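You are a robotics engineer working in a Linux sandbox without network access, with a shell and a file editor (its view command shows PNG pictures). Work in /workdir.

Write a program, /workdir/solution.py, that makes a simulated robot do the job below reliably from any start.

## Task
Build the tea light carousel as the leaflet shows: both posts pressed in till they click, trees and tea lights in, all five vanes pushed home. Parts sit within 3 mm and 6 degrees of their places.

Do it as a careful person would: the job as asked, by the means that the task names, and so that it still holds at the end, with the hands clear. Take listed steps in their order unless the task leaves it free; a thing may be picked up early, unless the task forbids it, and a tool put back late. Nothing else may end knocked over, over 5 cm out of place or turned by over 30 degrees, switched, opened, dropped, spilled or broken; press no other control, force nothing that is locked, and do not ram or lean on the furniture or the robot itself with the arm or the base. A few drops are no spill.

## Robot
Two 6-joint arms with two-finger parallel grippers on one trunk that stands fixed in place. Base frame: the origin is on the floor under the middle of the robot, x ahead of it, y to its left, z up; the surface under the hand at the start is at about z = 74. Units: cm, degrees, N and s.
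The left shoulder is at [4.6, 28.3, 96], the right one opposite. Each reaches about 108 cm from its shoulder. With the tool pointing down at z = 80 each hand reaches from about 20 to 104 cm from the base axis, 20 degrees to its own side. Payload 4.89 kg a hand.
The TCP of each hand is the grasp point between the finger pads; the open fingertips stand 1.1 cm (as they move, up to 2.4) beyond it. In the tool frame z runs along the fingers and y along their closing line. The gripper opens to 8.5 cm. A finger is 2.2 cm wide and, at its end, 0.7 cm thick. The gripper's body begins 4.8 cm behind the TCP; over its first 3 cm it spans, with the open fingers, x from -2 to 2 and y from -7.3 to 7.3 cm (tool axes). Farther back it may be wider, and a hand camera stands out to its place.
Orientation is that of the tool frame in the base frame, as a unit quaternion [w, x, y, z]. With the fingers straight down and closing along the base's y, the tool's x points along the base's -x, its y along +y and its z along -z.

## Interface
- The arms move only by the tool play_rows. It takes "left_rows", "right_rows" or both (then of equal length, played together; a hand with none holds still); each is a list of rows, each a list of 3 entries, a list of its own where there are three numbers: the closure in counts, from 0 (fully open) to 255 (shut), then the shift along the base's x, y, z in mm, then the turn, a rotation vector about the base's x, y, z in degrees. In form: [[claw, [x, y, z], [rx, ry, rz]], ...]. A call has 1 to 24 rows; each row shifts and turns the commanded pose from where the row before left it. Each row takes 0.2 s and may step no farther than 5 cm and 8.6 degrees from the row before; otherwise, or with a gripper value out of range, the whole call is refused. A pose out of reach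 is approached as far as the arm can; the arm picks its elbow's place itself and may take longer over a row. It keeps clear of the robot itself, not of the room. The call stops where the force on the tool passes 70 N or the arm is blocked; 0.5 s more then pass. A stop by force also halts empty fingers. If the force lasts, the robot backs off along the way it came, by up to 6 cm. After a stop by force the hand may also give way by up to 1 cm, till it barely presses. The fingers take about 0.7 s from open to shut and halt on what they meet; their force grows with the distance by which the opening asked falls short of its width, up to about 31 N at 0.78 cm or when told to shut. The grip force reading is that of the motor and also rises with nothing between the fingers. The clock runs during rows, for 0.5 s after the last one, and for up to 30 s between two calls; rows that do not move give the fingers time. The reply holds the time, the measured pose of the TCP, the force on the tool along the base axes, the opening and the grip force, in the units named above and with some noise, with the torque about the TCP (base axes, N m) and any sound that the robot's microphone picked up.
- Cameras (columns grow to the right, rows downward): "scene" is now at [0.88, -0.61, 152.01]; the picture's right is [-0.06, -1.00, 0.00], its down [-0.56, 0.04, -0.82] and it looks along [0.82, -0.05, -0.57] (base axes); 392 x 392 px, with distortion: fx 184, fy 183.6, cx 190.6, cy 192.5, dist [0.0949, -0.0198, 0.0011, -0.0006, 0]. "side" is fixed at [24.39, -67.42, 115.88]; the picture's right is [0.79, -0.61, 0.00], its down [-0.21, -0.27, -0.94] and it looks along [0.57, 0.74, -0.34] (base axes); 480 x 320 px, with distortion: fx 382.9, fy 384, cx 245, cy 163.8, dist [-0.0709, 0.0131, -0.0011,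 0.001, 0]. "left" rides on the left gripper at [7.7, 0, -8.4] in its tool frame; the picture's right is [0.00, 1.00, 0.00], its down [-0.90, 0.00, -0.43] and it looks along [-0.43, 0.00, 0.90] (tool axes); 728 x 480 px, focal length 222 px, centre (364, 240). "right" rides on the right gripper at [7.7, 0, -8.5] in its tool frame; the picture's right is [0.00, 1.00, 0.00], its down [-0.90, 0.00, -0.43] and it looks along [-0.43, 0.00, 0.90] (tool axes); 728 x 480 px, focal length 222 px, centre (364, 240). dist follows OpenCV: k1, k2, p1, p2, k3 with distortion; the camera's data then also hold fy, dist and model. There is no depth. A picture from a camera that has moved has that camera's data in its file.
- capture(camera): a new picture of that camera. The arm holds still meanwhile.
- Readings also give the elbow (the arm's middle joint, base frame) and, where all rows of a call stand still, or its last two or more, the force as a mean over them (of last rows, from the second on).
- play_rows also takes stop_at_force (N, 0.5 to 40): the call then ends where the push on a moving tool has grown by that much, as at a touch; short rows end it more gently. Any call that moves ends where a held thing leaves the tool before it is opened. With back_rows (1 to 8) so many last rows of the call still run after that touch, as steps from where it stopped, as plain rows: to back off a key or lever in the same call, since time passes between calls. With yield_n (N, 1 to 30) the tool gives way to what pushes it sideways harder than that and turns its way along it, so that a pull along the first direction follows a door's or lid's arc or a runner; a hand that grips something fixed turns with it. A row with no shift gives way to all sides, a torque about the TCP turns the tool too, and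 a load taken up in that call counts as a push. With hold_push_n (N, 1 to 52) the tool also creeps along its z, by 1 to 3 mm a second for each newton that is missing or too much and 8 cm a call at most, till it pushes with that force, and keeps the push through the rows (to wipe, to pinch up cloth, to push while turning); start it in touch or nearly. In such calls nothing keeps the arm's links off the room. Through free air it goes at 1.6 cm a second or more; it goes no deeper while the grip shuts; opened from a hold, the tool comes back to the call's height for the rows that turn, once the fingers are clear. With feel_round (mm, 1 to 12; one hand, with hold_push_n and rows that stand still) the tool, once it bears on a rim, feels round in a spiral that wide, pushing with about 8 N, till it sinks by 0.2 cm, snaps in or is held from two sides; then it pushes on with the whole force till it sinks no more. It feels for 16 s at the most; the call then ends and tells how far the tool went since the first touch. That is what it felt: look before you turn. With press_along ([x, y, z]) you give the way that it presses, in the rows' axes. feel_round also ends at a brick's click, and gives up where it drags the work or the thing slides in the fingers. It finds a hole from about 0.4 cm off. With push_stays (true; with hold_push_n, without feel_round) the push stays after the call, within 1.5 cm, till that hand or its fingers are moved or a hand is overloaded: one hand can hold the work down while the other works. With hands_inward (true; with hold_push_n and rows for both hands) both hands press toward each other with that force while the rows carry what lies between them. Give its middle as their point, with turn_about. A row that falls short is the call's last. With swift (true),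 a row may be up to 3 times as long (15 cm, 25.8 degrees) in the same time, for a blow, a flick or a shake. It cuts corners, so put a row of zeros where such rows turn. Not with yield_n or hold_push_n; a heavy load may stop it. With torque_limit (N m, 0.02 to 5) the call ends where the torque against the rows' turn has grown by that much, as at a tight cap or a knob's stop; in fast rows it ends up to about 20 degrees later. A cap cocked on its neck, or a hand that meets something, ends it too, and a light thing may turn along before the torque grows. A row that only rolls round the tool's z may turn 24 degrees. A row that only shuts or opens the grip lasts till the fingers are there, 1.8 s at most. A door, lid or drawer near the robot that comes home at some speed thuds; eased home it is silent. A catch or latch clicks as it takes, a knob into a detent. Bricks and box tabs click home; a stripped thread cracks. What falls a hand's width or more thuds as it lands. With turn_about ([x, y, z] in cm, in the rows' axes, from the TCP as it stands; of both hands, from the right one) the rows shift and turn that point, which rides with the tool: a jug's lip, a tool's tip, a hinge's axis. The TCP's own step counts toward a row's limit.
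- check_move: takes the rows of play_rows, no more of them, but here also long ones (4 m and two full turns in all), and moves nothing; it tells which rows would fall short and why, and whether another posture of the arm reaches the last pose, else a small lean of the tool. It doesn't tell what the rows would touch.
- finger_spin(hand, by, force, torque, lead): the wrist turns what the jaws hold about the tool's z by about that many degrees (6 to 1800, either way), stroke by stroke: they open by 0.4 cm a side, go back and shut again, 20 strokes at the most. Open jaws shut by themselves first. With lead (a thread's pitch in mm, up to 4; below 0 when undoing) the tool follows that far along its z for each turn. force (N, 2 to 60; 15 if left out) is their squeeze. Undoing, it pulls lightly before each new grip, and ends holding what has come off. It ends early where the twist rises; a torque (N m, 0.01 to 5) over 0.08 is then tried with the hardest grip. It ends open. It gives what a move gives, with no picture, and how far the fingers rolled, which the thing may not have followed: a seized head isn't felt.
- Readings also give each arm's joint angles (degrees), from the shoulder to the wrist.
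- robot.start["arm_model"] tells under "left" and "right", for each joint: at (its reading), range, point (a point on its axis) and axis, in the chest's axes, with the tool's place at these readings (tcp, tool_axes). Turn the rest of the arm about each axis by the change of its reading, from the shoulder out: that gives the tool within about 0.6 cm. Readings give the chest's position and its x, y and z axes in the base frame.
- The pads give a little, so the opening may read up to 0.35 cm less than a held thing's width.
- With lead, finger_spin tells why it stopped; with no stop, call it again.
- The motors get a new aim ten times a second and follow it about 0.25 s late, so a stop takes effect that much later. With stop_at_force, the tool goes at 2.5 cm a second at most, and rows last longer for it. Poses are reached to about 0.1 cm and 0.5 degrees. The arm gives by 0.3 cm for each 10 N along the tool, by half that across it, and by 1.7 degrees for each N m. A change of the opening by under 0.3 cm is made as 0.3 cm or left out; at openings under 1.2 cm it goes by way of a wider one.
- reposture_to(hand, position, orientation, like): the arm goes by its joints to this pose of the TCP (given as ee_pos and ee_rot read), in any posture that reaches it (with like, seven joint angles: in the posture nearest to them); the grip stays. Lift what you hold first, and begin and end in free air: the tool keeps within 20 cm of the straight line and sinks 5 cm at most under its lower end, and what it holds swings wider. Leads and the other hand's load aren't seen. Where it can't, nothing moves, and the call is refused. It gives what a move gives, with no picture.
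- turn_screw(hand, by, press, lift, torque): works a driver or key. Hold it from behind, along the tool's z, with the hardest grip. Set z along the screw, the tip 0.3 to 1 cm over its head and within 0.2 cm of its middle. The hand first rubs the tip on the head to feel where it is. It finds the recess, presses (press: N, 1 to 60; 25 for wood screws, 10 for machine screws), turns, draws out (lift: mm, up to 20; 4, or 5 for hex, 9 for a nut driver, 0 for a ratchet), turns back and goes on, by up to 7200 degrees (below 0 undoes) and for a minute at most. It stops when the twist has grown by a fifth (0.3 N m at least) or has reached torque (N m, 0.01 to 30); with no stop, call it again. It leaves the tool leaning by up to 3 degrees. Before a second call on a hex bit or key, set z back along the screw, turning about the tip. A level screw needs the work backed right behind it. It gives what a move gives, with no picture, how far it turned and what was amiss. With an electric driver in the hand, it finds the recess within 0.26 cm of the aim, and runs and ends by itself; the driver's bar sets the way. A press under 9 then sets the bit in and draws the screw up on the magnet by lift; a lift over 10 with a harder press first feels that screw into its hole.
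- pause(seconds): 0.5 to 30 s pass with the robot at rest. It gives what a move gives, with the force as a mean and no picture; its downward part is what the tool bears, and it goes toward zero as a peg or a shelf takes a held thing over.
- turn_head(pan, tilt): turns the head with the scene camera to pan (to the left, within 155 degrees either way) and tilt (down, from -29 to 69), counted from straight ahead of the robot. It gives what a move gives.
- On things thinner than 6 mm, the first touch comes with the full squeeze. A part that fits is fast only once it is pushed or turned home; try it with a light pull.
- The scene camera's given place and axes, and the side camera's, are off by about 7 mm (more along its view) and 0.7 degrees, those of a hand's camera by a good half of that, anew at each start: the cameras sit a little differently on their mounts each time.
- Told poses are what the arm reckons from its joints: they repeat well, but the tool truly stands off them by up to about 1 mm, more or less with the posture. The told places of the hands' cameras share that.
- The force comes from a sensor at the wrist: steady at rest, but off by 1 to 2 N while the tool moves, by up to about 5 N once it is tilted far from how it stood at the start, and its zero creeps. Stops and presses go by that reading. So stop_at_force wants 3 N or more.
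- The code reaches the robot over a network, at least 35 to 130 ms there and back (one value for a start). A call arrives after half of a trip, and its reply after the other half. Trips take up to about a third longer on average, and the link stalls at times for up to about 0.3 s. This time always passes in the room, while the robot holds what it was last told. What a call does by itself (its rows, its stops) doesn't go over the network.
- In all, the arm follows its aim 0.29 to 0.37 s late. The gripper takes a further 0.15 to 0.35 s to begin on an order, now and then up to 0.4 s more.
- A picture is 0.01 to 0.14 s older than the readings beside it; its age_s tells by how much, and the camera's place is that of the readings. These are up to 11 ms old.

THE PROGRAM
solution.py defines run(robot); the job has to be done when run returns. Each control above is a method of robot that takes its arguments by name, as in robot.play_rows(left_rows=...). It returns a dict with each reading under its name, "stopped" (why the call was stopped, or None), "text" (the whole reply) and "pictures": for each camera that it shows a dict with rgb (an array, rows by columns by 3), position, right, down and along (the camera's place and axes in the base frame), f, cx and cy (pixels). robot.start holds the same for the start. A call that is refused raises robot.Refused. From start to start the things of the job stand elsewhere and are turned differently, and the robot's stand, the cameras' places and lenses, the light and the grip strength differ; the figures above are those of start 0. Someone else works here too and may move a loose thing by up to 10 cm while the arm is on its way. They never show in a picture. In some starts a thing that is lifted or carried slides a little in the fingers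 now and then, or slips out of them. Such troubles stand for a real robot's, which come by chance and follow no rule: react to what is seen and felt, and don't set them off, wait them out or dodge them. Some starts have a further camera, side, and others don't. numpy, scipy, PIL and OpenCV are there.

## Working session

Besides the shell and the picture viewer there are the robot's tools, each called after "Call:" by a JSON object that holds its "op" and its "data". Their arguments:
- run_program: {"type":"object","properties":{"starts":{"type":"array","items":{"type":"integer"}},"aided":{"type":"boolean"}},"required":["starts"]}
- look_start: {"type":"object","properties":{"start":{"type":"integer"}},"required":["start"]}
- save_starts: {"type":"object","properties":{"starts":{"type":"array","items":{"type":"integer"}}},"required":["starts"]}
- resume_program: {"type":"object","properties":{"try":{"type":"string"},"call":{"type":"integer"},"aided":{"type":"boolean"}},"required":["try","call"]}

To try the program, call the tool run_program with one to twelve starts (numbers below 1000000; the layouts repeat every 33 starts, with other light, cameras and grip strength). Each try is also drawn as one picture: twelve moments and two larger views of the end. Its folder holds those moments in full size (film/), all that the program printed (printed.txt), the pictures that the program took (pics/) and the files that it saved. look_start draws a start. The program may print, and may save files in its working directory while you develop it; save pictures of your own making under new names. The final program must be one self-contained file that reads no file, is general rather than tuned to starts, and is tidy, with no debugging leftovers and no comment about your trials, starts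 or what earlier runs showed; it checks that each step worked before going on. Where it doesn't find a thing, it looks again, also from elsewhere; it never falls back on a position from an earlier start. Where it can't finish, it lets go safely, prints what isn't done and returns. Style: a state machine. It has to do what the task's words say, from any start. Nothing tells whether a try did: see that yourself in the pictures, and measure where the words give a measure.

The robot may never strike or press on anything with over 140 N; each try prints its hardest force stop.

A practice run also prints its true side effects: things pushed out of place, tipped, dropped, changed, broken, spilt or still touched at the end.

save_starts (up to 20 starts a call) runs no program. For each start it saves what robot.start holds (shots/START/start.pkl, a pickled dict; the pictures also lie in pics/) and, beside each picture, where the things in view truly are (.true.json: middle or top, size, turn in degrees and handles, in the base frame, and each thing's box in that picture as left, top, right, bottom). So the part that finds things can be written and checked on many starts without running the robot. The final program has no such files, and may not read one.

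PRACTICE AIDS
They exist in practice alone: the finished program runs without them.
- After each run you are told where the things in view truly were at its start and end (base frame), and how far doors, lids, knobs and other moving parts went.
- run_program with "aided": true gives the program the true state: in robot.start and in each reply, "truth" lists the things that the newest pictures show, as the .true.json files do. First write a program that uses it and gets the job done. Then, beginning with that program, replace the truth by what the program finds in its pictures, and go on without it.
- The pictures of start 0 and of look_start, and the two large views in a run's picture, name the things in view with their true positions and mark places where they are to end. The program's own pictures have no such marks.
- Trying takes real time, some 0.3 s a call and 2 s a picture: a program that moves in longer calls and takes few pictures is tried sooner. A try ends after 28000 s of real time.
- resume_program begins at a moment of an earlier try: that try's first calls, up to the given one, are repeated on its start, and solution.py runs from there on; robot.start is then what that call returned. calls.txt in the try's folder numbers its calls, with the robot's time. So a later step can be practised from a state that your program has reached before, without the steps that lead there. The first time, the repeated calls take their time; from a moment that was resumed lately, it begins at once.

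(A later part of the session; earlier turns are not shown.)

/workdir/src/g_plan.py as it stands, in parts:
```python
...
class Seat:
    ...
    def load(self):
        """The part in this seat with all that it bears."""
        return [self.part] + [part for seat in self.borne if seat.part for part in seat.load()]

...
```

```bash
cd /workdir/src && cat e8.py x4.py; cat e6.py e5.py; ls ../start0/pics
```

```text
CLAW={'left':0,'right':0}
def job(a):
    for h,sg in (('left',1),('right',-1)): a.go(h,frame(tool_turn(0,10),[52,40*sg,104]),still=0)
    r=a.r.capture(camera='scene'); a.log.append(dict(name='scene',pic=r['pictures']['scene'],truth=r['truth']))
    tr=r['truth']+a.r.start['truth']
    posts=[t['centre'] for t in tr if 'post' in t['name']]; dx=posts[0][0]-90.4; dy=max(p[1] for p in posts)-33
    dx=5*round(dx/5); dy=5*round(dy/5); c=np.array([80.4+dx,dy,74.9]); print(c)
    for h,sg in (('left',1),('right',-1)):
        EYES[h].mount=NOM.copy()
        for i,(x,y) in enumerate([(-15,37),(0,33),(0,17),(-15,21),(-15,5),(0,3)]):
            R=tool_turn(-10*sg,15); a.go(h,frame(R,c+[x,y*sg,30]-R@NOM[:3,3]),still=2); a.snap(h,'s%s%d'%(h[0],i))
        C=c+[3.5,0,2.1]
        for i,(yaw,pitch,roll,dist,up) in enumerate([(0,10,0,20,20),(20,45,0,16,14),(-20,35,0,17,18),(25,25,70,19,18),(25,35,150,19,14)]):
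            a.go(h,a.lookpose(C,tool_turn(-sg*yaw,pitch,-sg*roll),dist,up),over=92 if h=='left' else 88,still=2); a.snap(h,'cal%s%d'%(h[0],i))
        a.go(h,frame(tool_turn(0,10),[52,40*sg,104]),over=96,still=0)
def run(robot):
    a=A(robot)
    h='right'
    a.go(h,frame(tool_turn(20,35),[80,-5,92]),still=3)
    a.last=robot.pause(seconds=1)
    T0=a.pose(h); cum=np.zeros(6)
    def show(tag):
        T=a.pose(h); print(tag,cum.round(2),'err',((T[:3,3]-T0[:3,3])*10-cum[:3]).round(1),(turn_of(T[:3,:3]@T0[:3,:3].T)-cum[3:]).round(2),a.last['right_joint angles'])
    Z=[0,[0,0,0],[0,0,0]]
    for i in range(8):
        d=np.array([.25,.25,.25]); cum[:3]+=d
        a.rows(h,[[0,[-5,5,5],[0,0,0]],Z,[0,list(d-[-5,5,5]),[0,0,0]],Z]); show('big')
    for i in range(6):
        d=np.array([.25,0,0]); cum[:3]+=d
        a.rows(h,[[0,list(d),[0,0,0]],Z]); show('x')
    for i in range(6):
        d=np.array([0,.25,0]); cum[:3]+=d
        a.rows(h,[[0,list(d),[0,0,0]],Z]); show('y')
    for i in range(6):
        d=np.array([0,0,.25]); cum[:3]+=d
        a.rows(h,[[0,list(d),[0,0,0]],Z]); show('z')
    for i in range(5):
        d=np.array([0,.15,0]); cum[3:]+=d
        a.rows(h,[[0,[0,0,0],list(d)],Z]); show('ry')
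    for i in range(5):
        d=np.array([0,.15,0]); cum[3:]+=d
        a.rows(h,[[0,[0,0,0],[0,3,0]],Z,[0,[0,0,0],list(d-[0,3,0])],Z]); show('RY')

CLAW={'left':165,'right':0}
def hubtruth(a):
    t={x['name'].split()[-1]:x for x in a.truth if x['centre'][2]>85 or 'base' in x['name']}
    return t
def job(a):
    loadcal('/workdir/runs/013_start33/cal.pkl'); h='right'
    HB=yawed(-161.7,[83.71,-0.1,92.40]); P=yawed(0,[74.583,-24.545,75.785])
    G=vane_grasp(P,170*0+180); 
    H=pick_vane(a,h,P,'v')
    slot=HB@slot_frame(1); out=slot[:3,0]; T=slot@inverse(H)
    a.go(h,shifted(T,out*3),over=97); v=a.snap(h,'far')
    a.line(h,shifted(T,out*0.6)); H0=H
    for dy,dz in [(0,0),(0,.06),(0,-.06),(0,.12),(0,-.12),(0,.18),(0,-.18),(.12,0),(-.12,0),(.25,0),(-.25,0),(0,0.25),(0,-0.25)]:
        for it in range(2):
            v=a.snap(h,'near')
            Q,sup=fit(SHAPES['vane'],v.tool@H0,[v],leeway((0.1,0.03,0.1),(0.5,1),1,axes=v.tool@H0))
            Q2,sup2=fit(SHAPES['hub'],frame(HB[:3,:3],[*HB[:2,3],92.40]),[v],leeway((0.2,0.2,0.02),1.5,4),WIDE[2:],others=[Thing('vane',Q)])
            HB=Q2; slot=Q2@slot_frame(1); out=slot[:3,0]; D=inverse(slot)@Q
            if it==1: break
            T=slot@frame(None,[0,dy,dz])@inverse(Q)@v.tool; T=T@inverse(v.tool)@a.aim[h]
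            a.line(h,shifted(T,out*1.2),still=0); a.line(h,shifted(T,out*0.3))
        H=inverse(v.tool)@Q; t0=hubtruth(a)
        a.rows(h,[[255,list(out*-1.0),Z]]*9+[[255,Z,Z]]); v=a.snap(h,'in'); t=hubtruth(a); E=inverse(slot)@v.tool@H
        print((dy,dz),'sup %.2f %.2f'%(sup,sup2),'inhand',(inverse(H0)@H)[:3,3],'est',D[:3,3],turn_of(D[:3,:3]).round(1),'end',E[:3,3],'hub moved',np.array(t['hub']['centre'])-t0['hub']['centre'],t['hub']['yaw']-t0['hub']['yaw'],t['hub']['tilt'],'gap %.1f'%np.linalg.norm(np.array(t['hub']['centre'])-t['vane']['centre']),a.last[h+'_force'])
        a.rows(h,[[255,list(out*2.0),Z]]*6+[[255,Z,Z]])

CLAW={'left':165,'right':0}
def job(a):
    loadcal('/workdir/runs/013_start33/cal.pkl'); h='right'
    HB,P=pickle.load(open('/workdir/runs/016_start33/st.pkl','rb')); print(pp(HB),pp(P))
    C=np.array([78.7,-24.5,75.72])
    for i,(yaw,pitch,roll,dist,up) in enumerate([(0,0,0,14,14),(0,0,180,14,14),(0,0,90,14,14),(0,0,-90,14,14),(0,35,0,13,25),(50,35,0,13,25),(-50,30,0,14,25),(0,30,160,15,0),(60,35,160,15,0)]):
        T=a.lookpose(C,tool_turn(yaw,pitch,roll),dist,up)
        if T[2,3]<80: T=a.lookpose(C,tool_turn(yaw,pitch,roll),dist+2,up)
        print(i,T[:3,3],a.k[h].solve(T))
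        a.go(h,T,over=84); a.snap(h,'vane%d'%i)
    C=HB[:3,3]+[0,0,1]
    for i,(yaw,pitch,roll,dist,up) in enumerate([(0,40,0,15,25),(40,40,0,15,25),(80,40,0,15,25),(30,65,0,14,25),(70,65,0,14,25),(10,75,0,14,25),(30,40,160,16,0),(70,45,160,16,0)]):
        T=a.lookpose(C,tool_turn(yaw,pitch,roll),dist,up)
        print(i,T[:3,3],a.k[h].solve(T))
        if a.k[h].solve(T)[1]>0: a.go(h,T,over=100); a.snap(h,'hub%d'%i)
000_left.json
000_left.png
000_right.json
000_right.png
000_scene.json
000_scene.png
000_side.json
000_side.png
```

View /workdir/start0/pics/000_side.png

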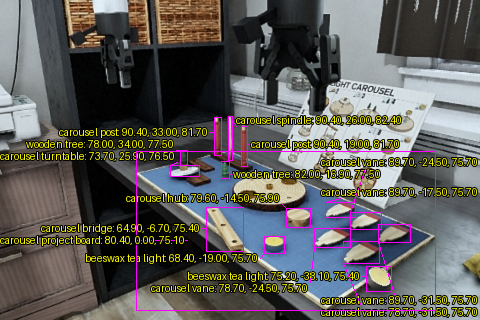

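```bash
cd /workdir && cat src/x_lib3.py | head -140; ls runs/025_start1; cat runs/024*/printed.txt | cut -c1-250 | tail -20; cat shots/0/pics/000_scene.true.json | head -c 1500
```

```text
import pickle,os
np.set_printoptions(suppress=True,linewidth=200,precision=2)
NOM=frame(turn([0,-25.5,0])@turn([0,0,90]),[7.68,0,-8.39])
EYES={h:Eye(NOM@frame(turn(m[3:]),m[:3])) for h,m in (('left',[-0.184,0.145,-0.964,-0.161,-0.081,-0.363]),('right',[0.241,-0.134,0.092,-0.03,0.205,0.227]))}
BASE={'left':frame(None,[83.912,0.034,76.92]),'right':frame(None,[83.83,0.035,76.824])}
def quat_matrix(q): return Rotation.from_quat([q[1],q[2],q[3],q[0]]).as_matrix()
def short(r,h):
    return '%s t%.1f p%s f%s tq%s w%.2f g%.1f stop=%s'%(h[0],r['time'],r[h+'_ee_pos'],r[h+'_force'],r[h+'_torque'],r[h+'_width'],r[h+'_grip_force'],r['stopped'])
STD=('time','left_','right_','chest','head','left joints','right joints')
def extra(r): return ' | '.join(l for l in r['text'].split('\n') if not l.startswith(STD))
def pp(T): return '%s rot %s tilt %.1f'%(T[:3,3].round(2),turn_of(T[:3,:3]).round(1),angle_between(T[:3,2],UP))
def claw_for(w): return int(np.clip(round((8.51-w)/0.0333),0,255))
Z=[0,0,0]
class A:
    def __init__(s,robot,claw=None):
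        s.r=robot; s.last=robot.start; s.claw=claw or {'left':0,'right':0}; s.log=[]; s.v=False; s.n=0; s.truth=robot.start.get('truth')
        start=robot.start if 'arm_model' in robot.start else pickle.load(open('/workdir/shots/0/start.pkl','rb'))
        s.k={h:Kinematics(start,h) for h in HANDS}
        if 'left_ee_pos' not in s.last: s.last=robot.pause(seconds=0.5); s.n+=1
        s.aim={h:s.pose(h) for h in HANDS}
    def pose(s,h): return frame(quat_matrix(s.last[h+'_ee_rot']),s.last[h+'_ee_pos'])
    def say(s,h,*a): print('#%d'%s.n,*a,short(s.last,h),extra(s.last))
    def rows(s,h,rows,**k):
        for i in range(0,len(rows),24):
            s.last=s.r.play_rows(**{h+'_rows':rows[i:i+24]},**k); s.n+=1
            for c,d,w in rows[i:i+24]: s.aim[h]=frame(turn(w)@s.aim[h][:3,:3],s.aim[h][:3,3]+np.array(d)/10)
            if s.v or extra(s.last) or s.last['stopped'] or k: s.say(h,'   ',k)
            if s.last['stopped'] or k: s.aim[h]=s.pose(h)
            if s.last['stopped']: break
        return s.last
    def torows(s,h,Ts,step=4.5):
        rows=[];T0=s.aim[h]
        for T in Ts:
            d=T[:3,3]-T0[:3,3]; w=turn_of(T[:3,:3]@T0[:3,:3].T)
            n=int(max(1,np.ceil(np.linalg.norm(d)/step),np.ceil(np.linalg.norm(w)/8.4)))
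            rows+=[[s.claw[h],list(d*10/n),list(w/n)]]*n; T0=T
        return rows
    def line(s,h,T,step=4.5,still=1,**k): return s.rows(h,s.torows(h,[T],step)+[[s.claw[h],Z,Z]]*(0 if k else still),**k)
    def jpath(s,h,T0,T1):
        q0,_=s.k[h].solve(T0); q1,m=s.k[h].solve(T1)
        if m<0: print('UNREACHABLE',m,T1[:3,3],q1)
        n=int(max(1,np.ceil(np.linalg.norm(T1[:3,3]-T0[:3,3])/4),np.ceil(np.abs(q1-q0)[3:].sum()/8)))
        return list(s.k[h].place(q0+(q1-q0)*np.linspace(0,1,n+1)[1:,None])[0])[:-1]+[T1]
    def go(s,h,T,over=None,still=1):
        T0=s.aim[h]; P=[]
        if over:
            a=shifted(T0,[0,0,max(0,over-T0[2,3])]); b=shifted(T,[0,0,max(0,over-T[2,3])])
            P=[a]+s.jpath(h,a,b)+[T]
        else: P=s.jpath(h,T0,T)
        s.rows(h,s.torows(h,P)+[[s.claw[h],Z,Z]]*still)
        e=s.pose(h)[:3,3]-T[:3,3]
        if np.linalg.norm(e)>0.15:
            print('   off by',e); s.aim[h]=s.pose(h); s.line(h,T)
    def rel(s,h,d,**k): return s.line(h,shifted(s.aim[h],d),**k)
    def grip(s,h,c,n=2):
        s.claw[h]=c; return s.rows(h,[[c,Z,Z]]*n)
    def snap(s,h,name):
        r=s.r.capture(camera=h); p=r['pictures'][h]; s.n+=1; s.truth=r.get('truth')
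        s.log.append(dict(name=name,hand=h,pic=p,read={k:v for k,v in s.last.items() if k not in('pictures',)},truth=r.get('truth')))
        return View(p,EYES[h],s.pose(h),s.last[h+'_width'])
    def tr(s,word):
        for t in s.truth or []:
            if word in t['name']: print('   TRUE',t['name'],t['centre'],t.get('yaw'),t.get('tilt'),t.get('foot_top_z'))
    def save(s): pickle.dump(s.log,open('log.pkl','wb'))
    def lookpose(s,target,R,dist,up=14,side=0):
        a=np.radians(25.5-up); d=R@unit([-np.sin(a),np.tan(np.radians(side)),np.cos(a)])
        return frame(R,np.array(target)-dist*d-R@NOM[:3,3])
    def locate(s,h,kind,guess,looks,name,prior=None,over=None):
        vs=[]; th=Thing(kind,guess)
        for i,(yaw,pitch,roll,dist) in enumerate(looks):
            s.go(h,s.lookpose(th.middle,tool_turn(yaw,pitch,roll),dist),over=over); vs.append(s.snap(h,name+str(i)))
        T,sup=fit(SHAPES[kind],guess,vs,leeway(0.5,10) if prior is None else prior,WIDE)
        print('#%d'%s.n,'located',name,pp(T),'mid',Thing(kind,T).middle,'support %.2f'%sup); s.tr(kind)
        return T
def upright_grasp(P,az,pitch,roll,low,width,behind=0.3):
    """tool pose: the pad's lowest corner at height low (object frame), behind the axis"""
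    z=P[:3,2]; F=frame(swing(UP,z),P[:3,3])
    R=tool_turn(az,pitch,roll); f=np.array([np.cos(np.radians(az)),np.sin(np.radians(az)),0]); p=np.radians(pitch)
    corner=UP*low-f*behind
    tip=corner+PAD_HALF*(np.cos(p)*f+np.sin(p)*UP)
    return F@frame(R,tip-fingertip(width)*R[:,2])
def pick(a,h,kind,P,az,pitch,roll,low,width,name,over=88,lift=3,behind=0.3,claw=255,extra_open=1.8):
    G=upright_grasp(P,az,pitch,roll,low,width,behind)
    a.claw[h]=claw_for(width+extra_open)
    a.go(h,shifted(G,P[:3,2]*lift),over=over); a.line(h,G,step=1.5); a.say(h,'at'); a.snap(h,name+'_pre')
    a.grip(h,claw); a.say(h,'gripped'); v=a.snap(h,name+'_grip')
    a.rel(h,P[:3,2]*lift,step=1); a.say(h,'lifted'); v=a.snap(h,name+'_lift')
    H=inverse(G)@P
    T,sup=fit(SHAPES[kind],v.tool@H,[v],leeway(0.1,2,0.1)); print('in hand',sup,pp(inverse(v.tool@H)@T)); a.tr(kind)
    if a.last[h+'_width']<0.2: raise SystemExit('lost')
    return inverse(v.tool)@T
def goal_for(H,goal,az):
    return min((goal@yawed(y) for y in range(0,360,2)),key=lambda g:abs(wrap(heading((g@inverse(H))[:3,2])-az)))
def put(a,h,kind,H,goal,depth,name,over=88,force=4,release=True,up=4):
    T=shifted(goal@inverse(H),[0,0,depth+0.4])
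    a.go(h,shifted(T,[0,0,1.5]),over=over); a.line(h,T); v=a.snap(h,name+'_over')
    P,sup=fit(SHAPES[kind],v.tool@H,[v],leeway(0.1,2,0.1)); print('over',sup,pp(P),'goal',pp(goal)); a.tr(kind)
    a.rel(h,[0,0,-depth-0.8],step=0.15,stop_at_force=force); v=a.snap(h,name+'_down'); a.tr(kind); a.tr('base'); a.tr('turntable')
    print('expected', pp(v.tool@H))
    if release:
        a.grip(h,claw_for(a.last[h+'_width']+1.0)); a.say(h,'open'); a.snap(h,name+'_open'); a.tr(kind)
        a.rel(h,[0,0,up])
def calib(a):
    C=np.array([83.9,0,77])
    for h,sg in (('right',1),('left',-1)):
        EYES[h].mount=NOM.copy(); vs=[]
        for i,(yaw,pitch,roll,dist,up) in enumerate([(0,10,0,20,20),(20,45,0,16,14),(-20,35,0,17,18),(25,25,70,19,18),(25,35,150,19,14)]):
            a.go(h,a.lookpose(C,tool_turn(sg*yaw,pitch,sg*roll),dist,up),over=92 if h=='left' else 88); vs.append(a.snap(h,'cal%s%d'%(h[0],i)))
        b=Thing('base',frame(None,[83.9,0,76.87])); print(h,calibrate(EYES[h],[b],vs),pp(b.pose),pp(inverse(NOM)@EYES[h].mount)); BASE[h]=b.pose
        a.go(h,frame(tool_turn(0,20),[66,-28*sg,96]),over=96)
    pickle.dump(({h:EYES[h].mount for h in HANDS},BASE),open('cal.pkl','wb'))
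def loadcal(p):
    m,b=pickle.load(open(p,'rb')); BASE.update(b)
    for h in HANDS: EYES[h].mount=m[h]
def run(robot):
    a=A(robot,dict(CLAW))
    try: job(a)
    except SystemExit as e: print(e)
    finally: a.save()
CLAW={'left':0,'right':0}
def vane_grasp(P,roll=180,at=5.9,pitch=0,depth=0.55):
    R=tool_turn(0,pitch,roll); return P@frame(R,np.array([at,0,-depth])-fingertip(3.5)*R[:,2])
def pick_vane(a,h,P,name,roll=180,at=5.9,pitch=0,over=84):
    G=vane_grasp(P,roll,at,pitch); a.claw[h]=claw_for(5.0)
    a.go(h,shifted(G,[0,0,3]),over=over); a.line(h,G,step=1.5); a.snap(h,name+'_pre')
    a.grip(h,255); a.say(h,'gripped'); a.rel(h,[0,0,3],step=1); v=a.snap(h,name+'_lift'); H=inverse(G)@P
    T,sup=fit(SHAPES['vane'],v.tool@H,[v],leeway(0.1,2,2)); print('in hand',sup,pp(inverse(v.tool@H)@T))
    return inverse(v.tool)@T
def high(a):
    for t in a.truth:
        if t['centre'][2]>85 or t['name'][-4:] in('base','able'): print('      ',t['name'][9:],t['centre'],t.get('yaw'),t.get('tilt'),end='')
    print()
calls.txt
film
film.png
log.pkl
pics
printed.txt
solution.py
#0 l t538.5 p[83.04, 4.63, 95.2] f[0.8, 20.1, 1.3] tq[0.44, 0.19, 0.01] w0.00 g15.0 stop=None taken
#0 r t538.5 p[82.88, -7.15, 95.0] f[1.4, -19.6, 0.3] tq[-0.5, 0.1, -0.27] w3.59 g24.4 stop=None taken
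#0 r t541.6 p[82.79, -6.94, 94.99] f[0.6, 0.2, -0.4] tq[-0.24, 0.11, -0.1] w3.59 g24.2 stop=None 
       turntable [83.7, 0.0, 78.6] 93.0 0       bridge [83.8, 0.1, 88.4] -90.0 0       spindle [83.7, 0.1, 86.2] -106.0 2       hub [83.7, 0.4, 93.4] -163.0 1       vane [83.7, -5.0, 93.4] -90.0 31       base [83.7, 0.0, 76.4] -90.0 0
#2 0 r t543.1 p[82.78, -7.16, 94.95] f[1.0, 1.8, -0.3] tq[-0.24, 0.14, -0.09] w3.59 g24.4 stop=None 
       turntable [83.7, 0.0, 78.6] 93.0 0       bridge [83.7, 0.0, 88.4] -90.0 0       spindle [83.7, 0.0, 86.2] -106.0 1       hub [83.7, 0.1, 93.4] -163.0 1       vane [83.7, -5.2, 93.4] -90.0 31       base [83.7, 0.0, 76.4] -90.0 0
#4 1 r t544.5 p[82.77, -7.44, 94.95] f[0.9, 2.1, -0.5] tq[-0.28, 0.11, -0.13] w3.59 g25.0 stop=None 
       turntable [83.7, 0.0, 78.6] 93.0 0       bridge [83.7, 0.0, 88.4] -90.0 0       spindle [83.7, 0.0, 86.2] -106.0 0       hub [83.7, 0.0, 93.4] -163.0 0       vane [83.7, -5.5, 93.4] -90.0 31       base [83.7, 0.0, 76.4] -90.0 0
#6 2 r t546.0 p[82.78, -7.66, 94.95] f[0.6, 2.1, -0.4] tq[-0.25, 0.1, -0.12] w3.59 g24.8 stop=None 
       turntable [83.7, 0.0, 78.6] 93.0 0       bridge [83.7, 0.0, 88.4] -90.0 0       spindle [83.7, 0.0, 86.2] -106.0 0       hub [83.7, 0.0, 93.4] -163.0 0       vane [83.7, -5.7, 93.4] -90.0 31       base [83.7, 0.0, 76.4] -90.0 0
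#8 3 r t547.4 p[82.74, -7.86, 94.93] f[0.8, 1.8, -0.4] tq[-0.23, 0.11, -0.13] w3.59 g24.6 stop=None 
       turntable [83.7, 0.0, 78.6] 93.0 0       bridge [83.7, 0.0, 88.4] -90.0 0       spindle [83.7, 0.0, 86.2] -106.0 0       hub [83.7, 0.0, 93.4] -163.0 0       vane [83.6, -5.9, 93.4] -90.0 31       base [83.7, 0.0, 76.4] -90.0 0
#10 4 r t548.9 p[82.72, -8.18, 94.93] f[1.1, 2.2, -0.4] tq[-0.27, 0.15, -0.12] w3.59 g24.5 stop=None 
       turntable [83.7, 0.0, 78.6] 93.0 0       bridge [83.7, 0.0, 88.4] -90.0 0       spindle [83.7, 0.0, 86.2] -106.0 0       hub [83.7, 0.0, 93.4] -163.0 0       vane [83.6, -6.3, 93.4] -90.0 31       base [83.7, 0.0, 76.4] -90.0 0
#12 5 r t550.4 p[82.73, -8.37, 94.94] f[1.0, 2.2, -0.3] tq[-0.29, 0.14, -0.14] w3.59 g24.5 stop=None 
       turntable [83.7, 0.0, 78.6] 93.0 0       bridge [83.7, 0.0, 88.4] -90.0 0       spindle [83.7, 0.0, 86.2] -106.0 0       hub [83.7, 0.0, 93.4] -163.0 0       vane [83.6, -6.5, 93.4] -90.0 31       base [83.7, 0.0, 76.4] -90.0 0
{"time_s": 0.0, "things": [{"name": "carousel turntable", "centre": [73.7, 25.9, 76.5], "size": [8.3, 8.3, 3.2], "yaw": 100.0, "tilt": 13, "foot_top_z": [73.8, 79.2], "box": [128, 225, 143, 238]}, {"name": "wooden tree", "centre": [78.0, 34.0, 77.5], "size": [2.2, 2.1, 5.2], "yaw": 178.0, "tilt": 0, "foot_top_z": [74.9, 80.0], "box": [120, 222, 124, 229]}, {"name": "beeswax tea light", "centre": [68.4, -19.0, 75.7], "size": [3.8, 3.7, 1.6], "yaw": -90.0, "tilt": 0, "foot_top_z": [74.9, 76.5], "box": [215, 231, 222, 238]}, {"name": "wooden tree", "centre": [82.0, 16.9, 77.5], "size": [2.2, 2.1, 5.2], "yaw": 5.0, "tilt": 0, "foot_top_z": [74.9, 80.0], "box": [152, 215, 156, 222]}, {"name": "beeswax tea light", "centre": [75.2, -38.1, 75.4], "size": [3.8, 3.7, 1.6], "yaw": 61.0, "tilt":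 19, "foot_top_z": [73.8, 77.0], "box": [245, 221, 252, 228]}, {"name": "carousel bridge", "centre": [64.9, -6.7, 75.4], "size": [17.4, 2.6, 1.0], "yaw": -107.0, "tilt": 0, "foot_top_z": [74.9, 75.9], "box": [179, 236, 212, 247]}, {"name": "carousel spindle", "centre": [90.4, 26.0, 82.4], "size": [1.0, 1.0, 15.0], "yaw": -90.0, "tilt": 0, "foot_top_z": [74.9, 89.9]}, {"name": "carousel hub", "centre": [79.6, -14.5, 75.9], "size": [5.1, 5.2, 2.0], "yaw": -176.0, "tilt": 0, "foot_top_z": [74.9, 76.9], "box": [202, 216, 212, 225]}, {"name": "carousel vane", "centre": [89.7, -17.5, 75.7], "size": [8.2, 3.6, 0.3], "yaw": 0.0, "tilt": 0, "foot_top_z": [75.6, 75.9], "box": [206, 206, 212, 214]}, {"name":
```

```bash
cd /workdir && cat src/x2.py src/x3.py | cut -c1-260; grep -l snap runs/*/printed.txt; grep -h -B3 -A2 "snap" runs/01[0-5]*/printed.txt | cut -c1-200 | head -40
```

```text
def run(robot):
    a=A(robot)
    print(robot.check_move(right_rows=[[0,[100,0,0],[0,0,0]],[0,[500,0,0],[0,0,0]]]))
    for c in (0,60,120,180,220,255):
        a.grip('right',c,3); print(c,short(a.last,'right')); a.snap('right','claw%d'%c)
    a.grip('right',0)
    a.look('right',[79.6,-14.5,75.9],0,45,10,'hub0',over=88)
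    a.look('right',[79.6,-14.5,75.9],-30,45,10,'hub1',over=86)
    a.look('right',[78.7,-28,75.7],0,50,11,'vane0',over=86)
    a.look('right',[78.7,-31.5,75.7],70,50,11,'vane1',over=88)
    a.look('right',[68.4,-19,75.7],0,50,10,'light',over=88)
    a.look('right',[83.9,0,77],0,35,10,'base0',over=88)
    a.look('right',[83.9,0,77],0,-12,13,'base1',over=88)
    a.move('right',[70,-10,95]);a.move('right',[66,-30,100],ori())
    a.look('left',[73.7,25.9,76.5],0,50,11,'turn0',over=88)
    a.look('left',[73.7,25.9,76.5],-45,50,11,'turn1',over=88)
    a.look('left',[82,16.9,77.5],20,45,11,'tree0',over=88)
    a.look('left',[90.4,26,82],0,55,17,'posts',over=88)
    a.save()
def run(robot):
    a=A(robot)
    h='right'
    a.v=True
    for d in (0,0,0.2,0.2,0.2,0.5,0.5,-0.5,-0.5,1,-1,0,0):
        a.rows(h,[[0,[d,d,d],[0,0,0]]])
    a.last=robot.pause(seconds=1); print(short(a.last,h))
    for d in (0.2,0.2,-0.2,-0.2):
        a.rows(h,[[0,[0,0,0],[d,0,d]]]); print(a.last['right_ee_rot'],a.snap(h,'small')['along'])
    a.v=False; a.log=[]
    C=np.array([83.9,0,77])
    for h,sg in (('right',1),('left',-1)):
        for i,(yaw,pitch,roll,dist,up) in enumerate([(0,10,0,20,20),(20,30,0,18,14),(20,45,0,16,14),(-20,35,0,17,18),(50,35,0,17,18),(25,25,70,19,18),(25,35,150,19,14),(25,50,150,16,14),(25,35,150,24,20),(25,25,0,24,20),(25,25,-70,19,18),(25,35,-150,19,14),(25
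            T=a.lookpose(C,tool_turn(sg*yaw,pitch,sg*roll),dist,up)
            print(h,i,T[:3,3].round(1),a.k[h].solve(T))
            if a.k[h].solve(T)[1]<0: continue
            if T[2,3]<83: continue
            a.go(h,T,over=92 if h=='left' else 88); a.snap(h,'cal%s%d'%(h[0],i))
        a.go(h,frame(tool_turn(0,0),[62,-28*sg,102]),over=96)
    a.go('left',frame(tool_turn(0,0),[66,14,100]))
    for i,roll in enumerate((0,90,-90)):
        a.go('left',frame(tool_turn(0,0,roll),[66,14,100]))
        T=a.lookpose([66,14,108],tool_turn(55,75,150),26,up=12)
        print(a.k['right'].solve(T))
        a.go('right',T); a.snap('right','grip%d'%i)
        if i==0:
            for c in (128,255): a.grip('left',c); a.snap('right','gripc%d'%c)
            a.grip('left',0)
    a.save()
runs/014_start33/printed.txt
#22 press 1 l t238.8 p[82.84, -6.88, 88.19] f[-0.2, -0.6, 7.2] tq[0.2, 0.07, 0.14] w1.44 g24.3 stop=None 
#23 press 2 l t240.2 p[82.83, -6.87, 88.18] f[-0.3, -0.3, 9.9] tq[0.19, 0.04, 0.13] w1.44 g25.2 stop=None 
#24 press 3 l t241.5 p[82.82, -6.86, 88.17] f[-0.8, 0.1, 13.2] tq[0.2, 0.02, 0.14] w1.44 g24.6 stop=None 
#25     {} l t242.9 p[82.86, -6.84, 88.11] f[0.0, 0.0, 15.3] tq[0.18, -0.04, 0.15] w1.44 g24.7 stop=None heard: snap
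#25 press 4 l t242.9 p[82.86, -6.84, 88.11] f[0.0, 0.0, 15.3] tq[0.18, -0.04, 0.15] w1.44 g24.7 stop=None heard: snap
#26 press 5 l t244.2 p[82.85, -6.83, 88.11] f[-0.4, 0.1, 18.1] tq[0.18, -0.01, 0.1] w1.44 g24.8 stop=None 
#27 press 6 l t245.6 p[82.85, -6.83, 88.09] f[-0.3, 0.0, 21.5] tq[0.17, -0.06, 0.13] w1.44 g25.1 stop=None 
--
#50 press 0 l t277.2 p[82.8, 7.64, 83.91] f[0.0, -0.8, 4.3] tq[0.15, 0.06, 0.13] w1.44 g24.7 stop=None 
#51 press 1 l t278.6 p[82.79, 7.64, 83.9] f[-0.9, -0.7, 8.0] tq[0.16, 0.04, 0.16] w1.44 g24.7 stop=None 
#52 press 2 l t279.9 p[82.77, 7.65, 83.88] f[-0.7, -0.4, 11.4] tq[0.13, 0.1, 0.11] w1.44 g24.5 stop=None 
#53     {} l t281.3 p[82.84, 7.59, 83.76] f[0.9, -2.0, 13.9] tq[0.2, 0.0, 0.1] w1.44 g24.5 stop=None heard: snap
#53 press 3 l t281.3 p[82.84, 7.59, 83.76] f[0.9, -2.0, 13.9] tq[0.2, 0.0, 0.1] w1.44 g24.5 stop=None heard: snap
#54 press 4 l t282.6 p[82.84, 7.59, 83.76] f[-1.1, -0.7, 17.0] tq[0.2, 0.01, 0.12] w1.44 g25.0 stop=None 
#55 press 5 l t284.0 p[82.83, 7.59, 83.75] f[-1.4, -0.5, 20.1] tq[0.18, -0.01, 0.12] w1.44 g24.6 stop=None 
```

```bash
cd /workdir && python3 -c "
import pickle
s=pickle.load(open('shots/0/start.pkl','rb')); print(s.keys()); print(s['text'][:300])
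l=pickle.load(open('runs/025_start1/log.pkl','rb')); r=l[3]['read']; print(r.keys()); print(r['text'])
"; head -5 runs/025_start1/calls.txt; tail -2 runs/025_start1/calls.txt; ls runs/025_start1/pics | head
```

```text
dict_keys(['stopped', 'text', 'time', 'left_ee_pos', 'left_ee_rot', 'left_force', 'left_torque', 'left_width', 'left_grip_force', 'left_joint angles', 'left_elbow', 'right_ee_pos', 'right_ee_rot', 'right_force', 'right_torque', 'right_width', 'right_grip_force', 'right_joint angles', 'right_elbow', 'chest position', 'chest axes', 'head pan, tilt', 'pictures', 'arm_model'])
time: 0.0
left_ee_pos: [56.5, 23.35, 104.08]
left_ee_rot: [0.002, 0.002, 1.0, 0.003]
left_force: [0.0, 0.0, 0.0]
left_torque: [0.0, 0.0, 0.0]
left_width: 8.51
left_grip_force: 0.0
left_joint angles: [6.0, 5.6, 0.0, 99.2, 105.1, 90.3, 5.7]
left_elbow: [10.1, 40.9, 138.31]
right_ee_pos: [63.27, -27.87
dict_keys(['stopped', 'text', 'time', 'left_ee_pos', 'left_ee_rot', 'left_force', 'left_mean force', 'left_torque', 'left_width', 'left_grip_force', 'left_joint angles', 'left_elbow', 'right_ee_pos', 'right_ee_rot', 'right_force', 'right_mean force', 'right_torque', 'right_width', 'right_grip_force', 'right_joint angles', 'right_elbow', "left joints allow a turn about the tool's z of", 'chest position', 'chest axes', 'head pan, tilt', 'truth'])
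time: 9.2
left_ee_pos: [89.85, 15.28, 98.83]
left_ee_rot: [0.128, 0.086, 0.988, -0.011]
left_force: [-0.2, 0.2, -0.2]
left_mean force: [-0.17, -0.35, -0.03]
left_torque: [-0.03, -0.04, -0.03]
left_width: 8.5
left_grip_force: 0.0
left_joint angles: [8.8, 49.0, 0.0, 47.1, 111.0, 89.7, -1.0]
left_elbow: [37.59, 36.42, 123.88]
right_ee_pos: [52.01, -39.93, 103.96]
right_ee_rot: [0.089, -0.002, 0.996, 0.0]
right_force: [-0.4, -1.0, -0.1]
right_mean force: [-0.16, -0.67, -0.32]
right_torque: [0.13, -0.04, 0.02]
right_width: 8.5
right_grip_force: 0.1
right_joint angles: [-15.9, -10.4, 0.0, 117.8, 117.1, 87.2, -15.8]
right_elbow: [-1.21, -39.2, 137.8]
left joints allow a turn about the tool's z of: [170.0, -170.0]
chest position: [0.0, -0.0, 96.02]
chest axes: [[1.0, -0.0001, 0.0], [0.0001, 1.0, 0.0001], [0.0, -0.0001, 1.0]]
head pan, tilt: [-0.6, 33.2]
1 1.5 s play_rows
2 3.1 s play_rows
3 3.2 s capture
4 5.4 s play_rows
5 5.5 s capture
50 72.7 s play_rows
51 74.2 s play_rows
000_left.json
000_left.png
000_right.json
000_right.png
000_scene.json
000_scene.png
000_side.json
000_side.png
003_scene.json
003_scene.png
```

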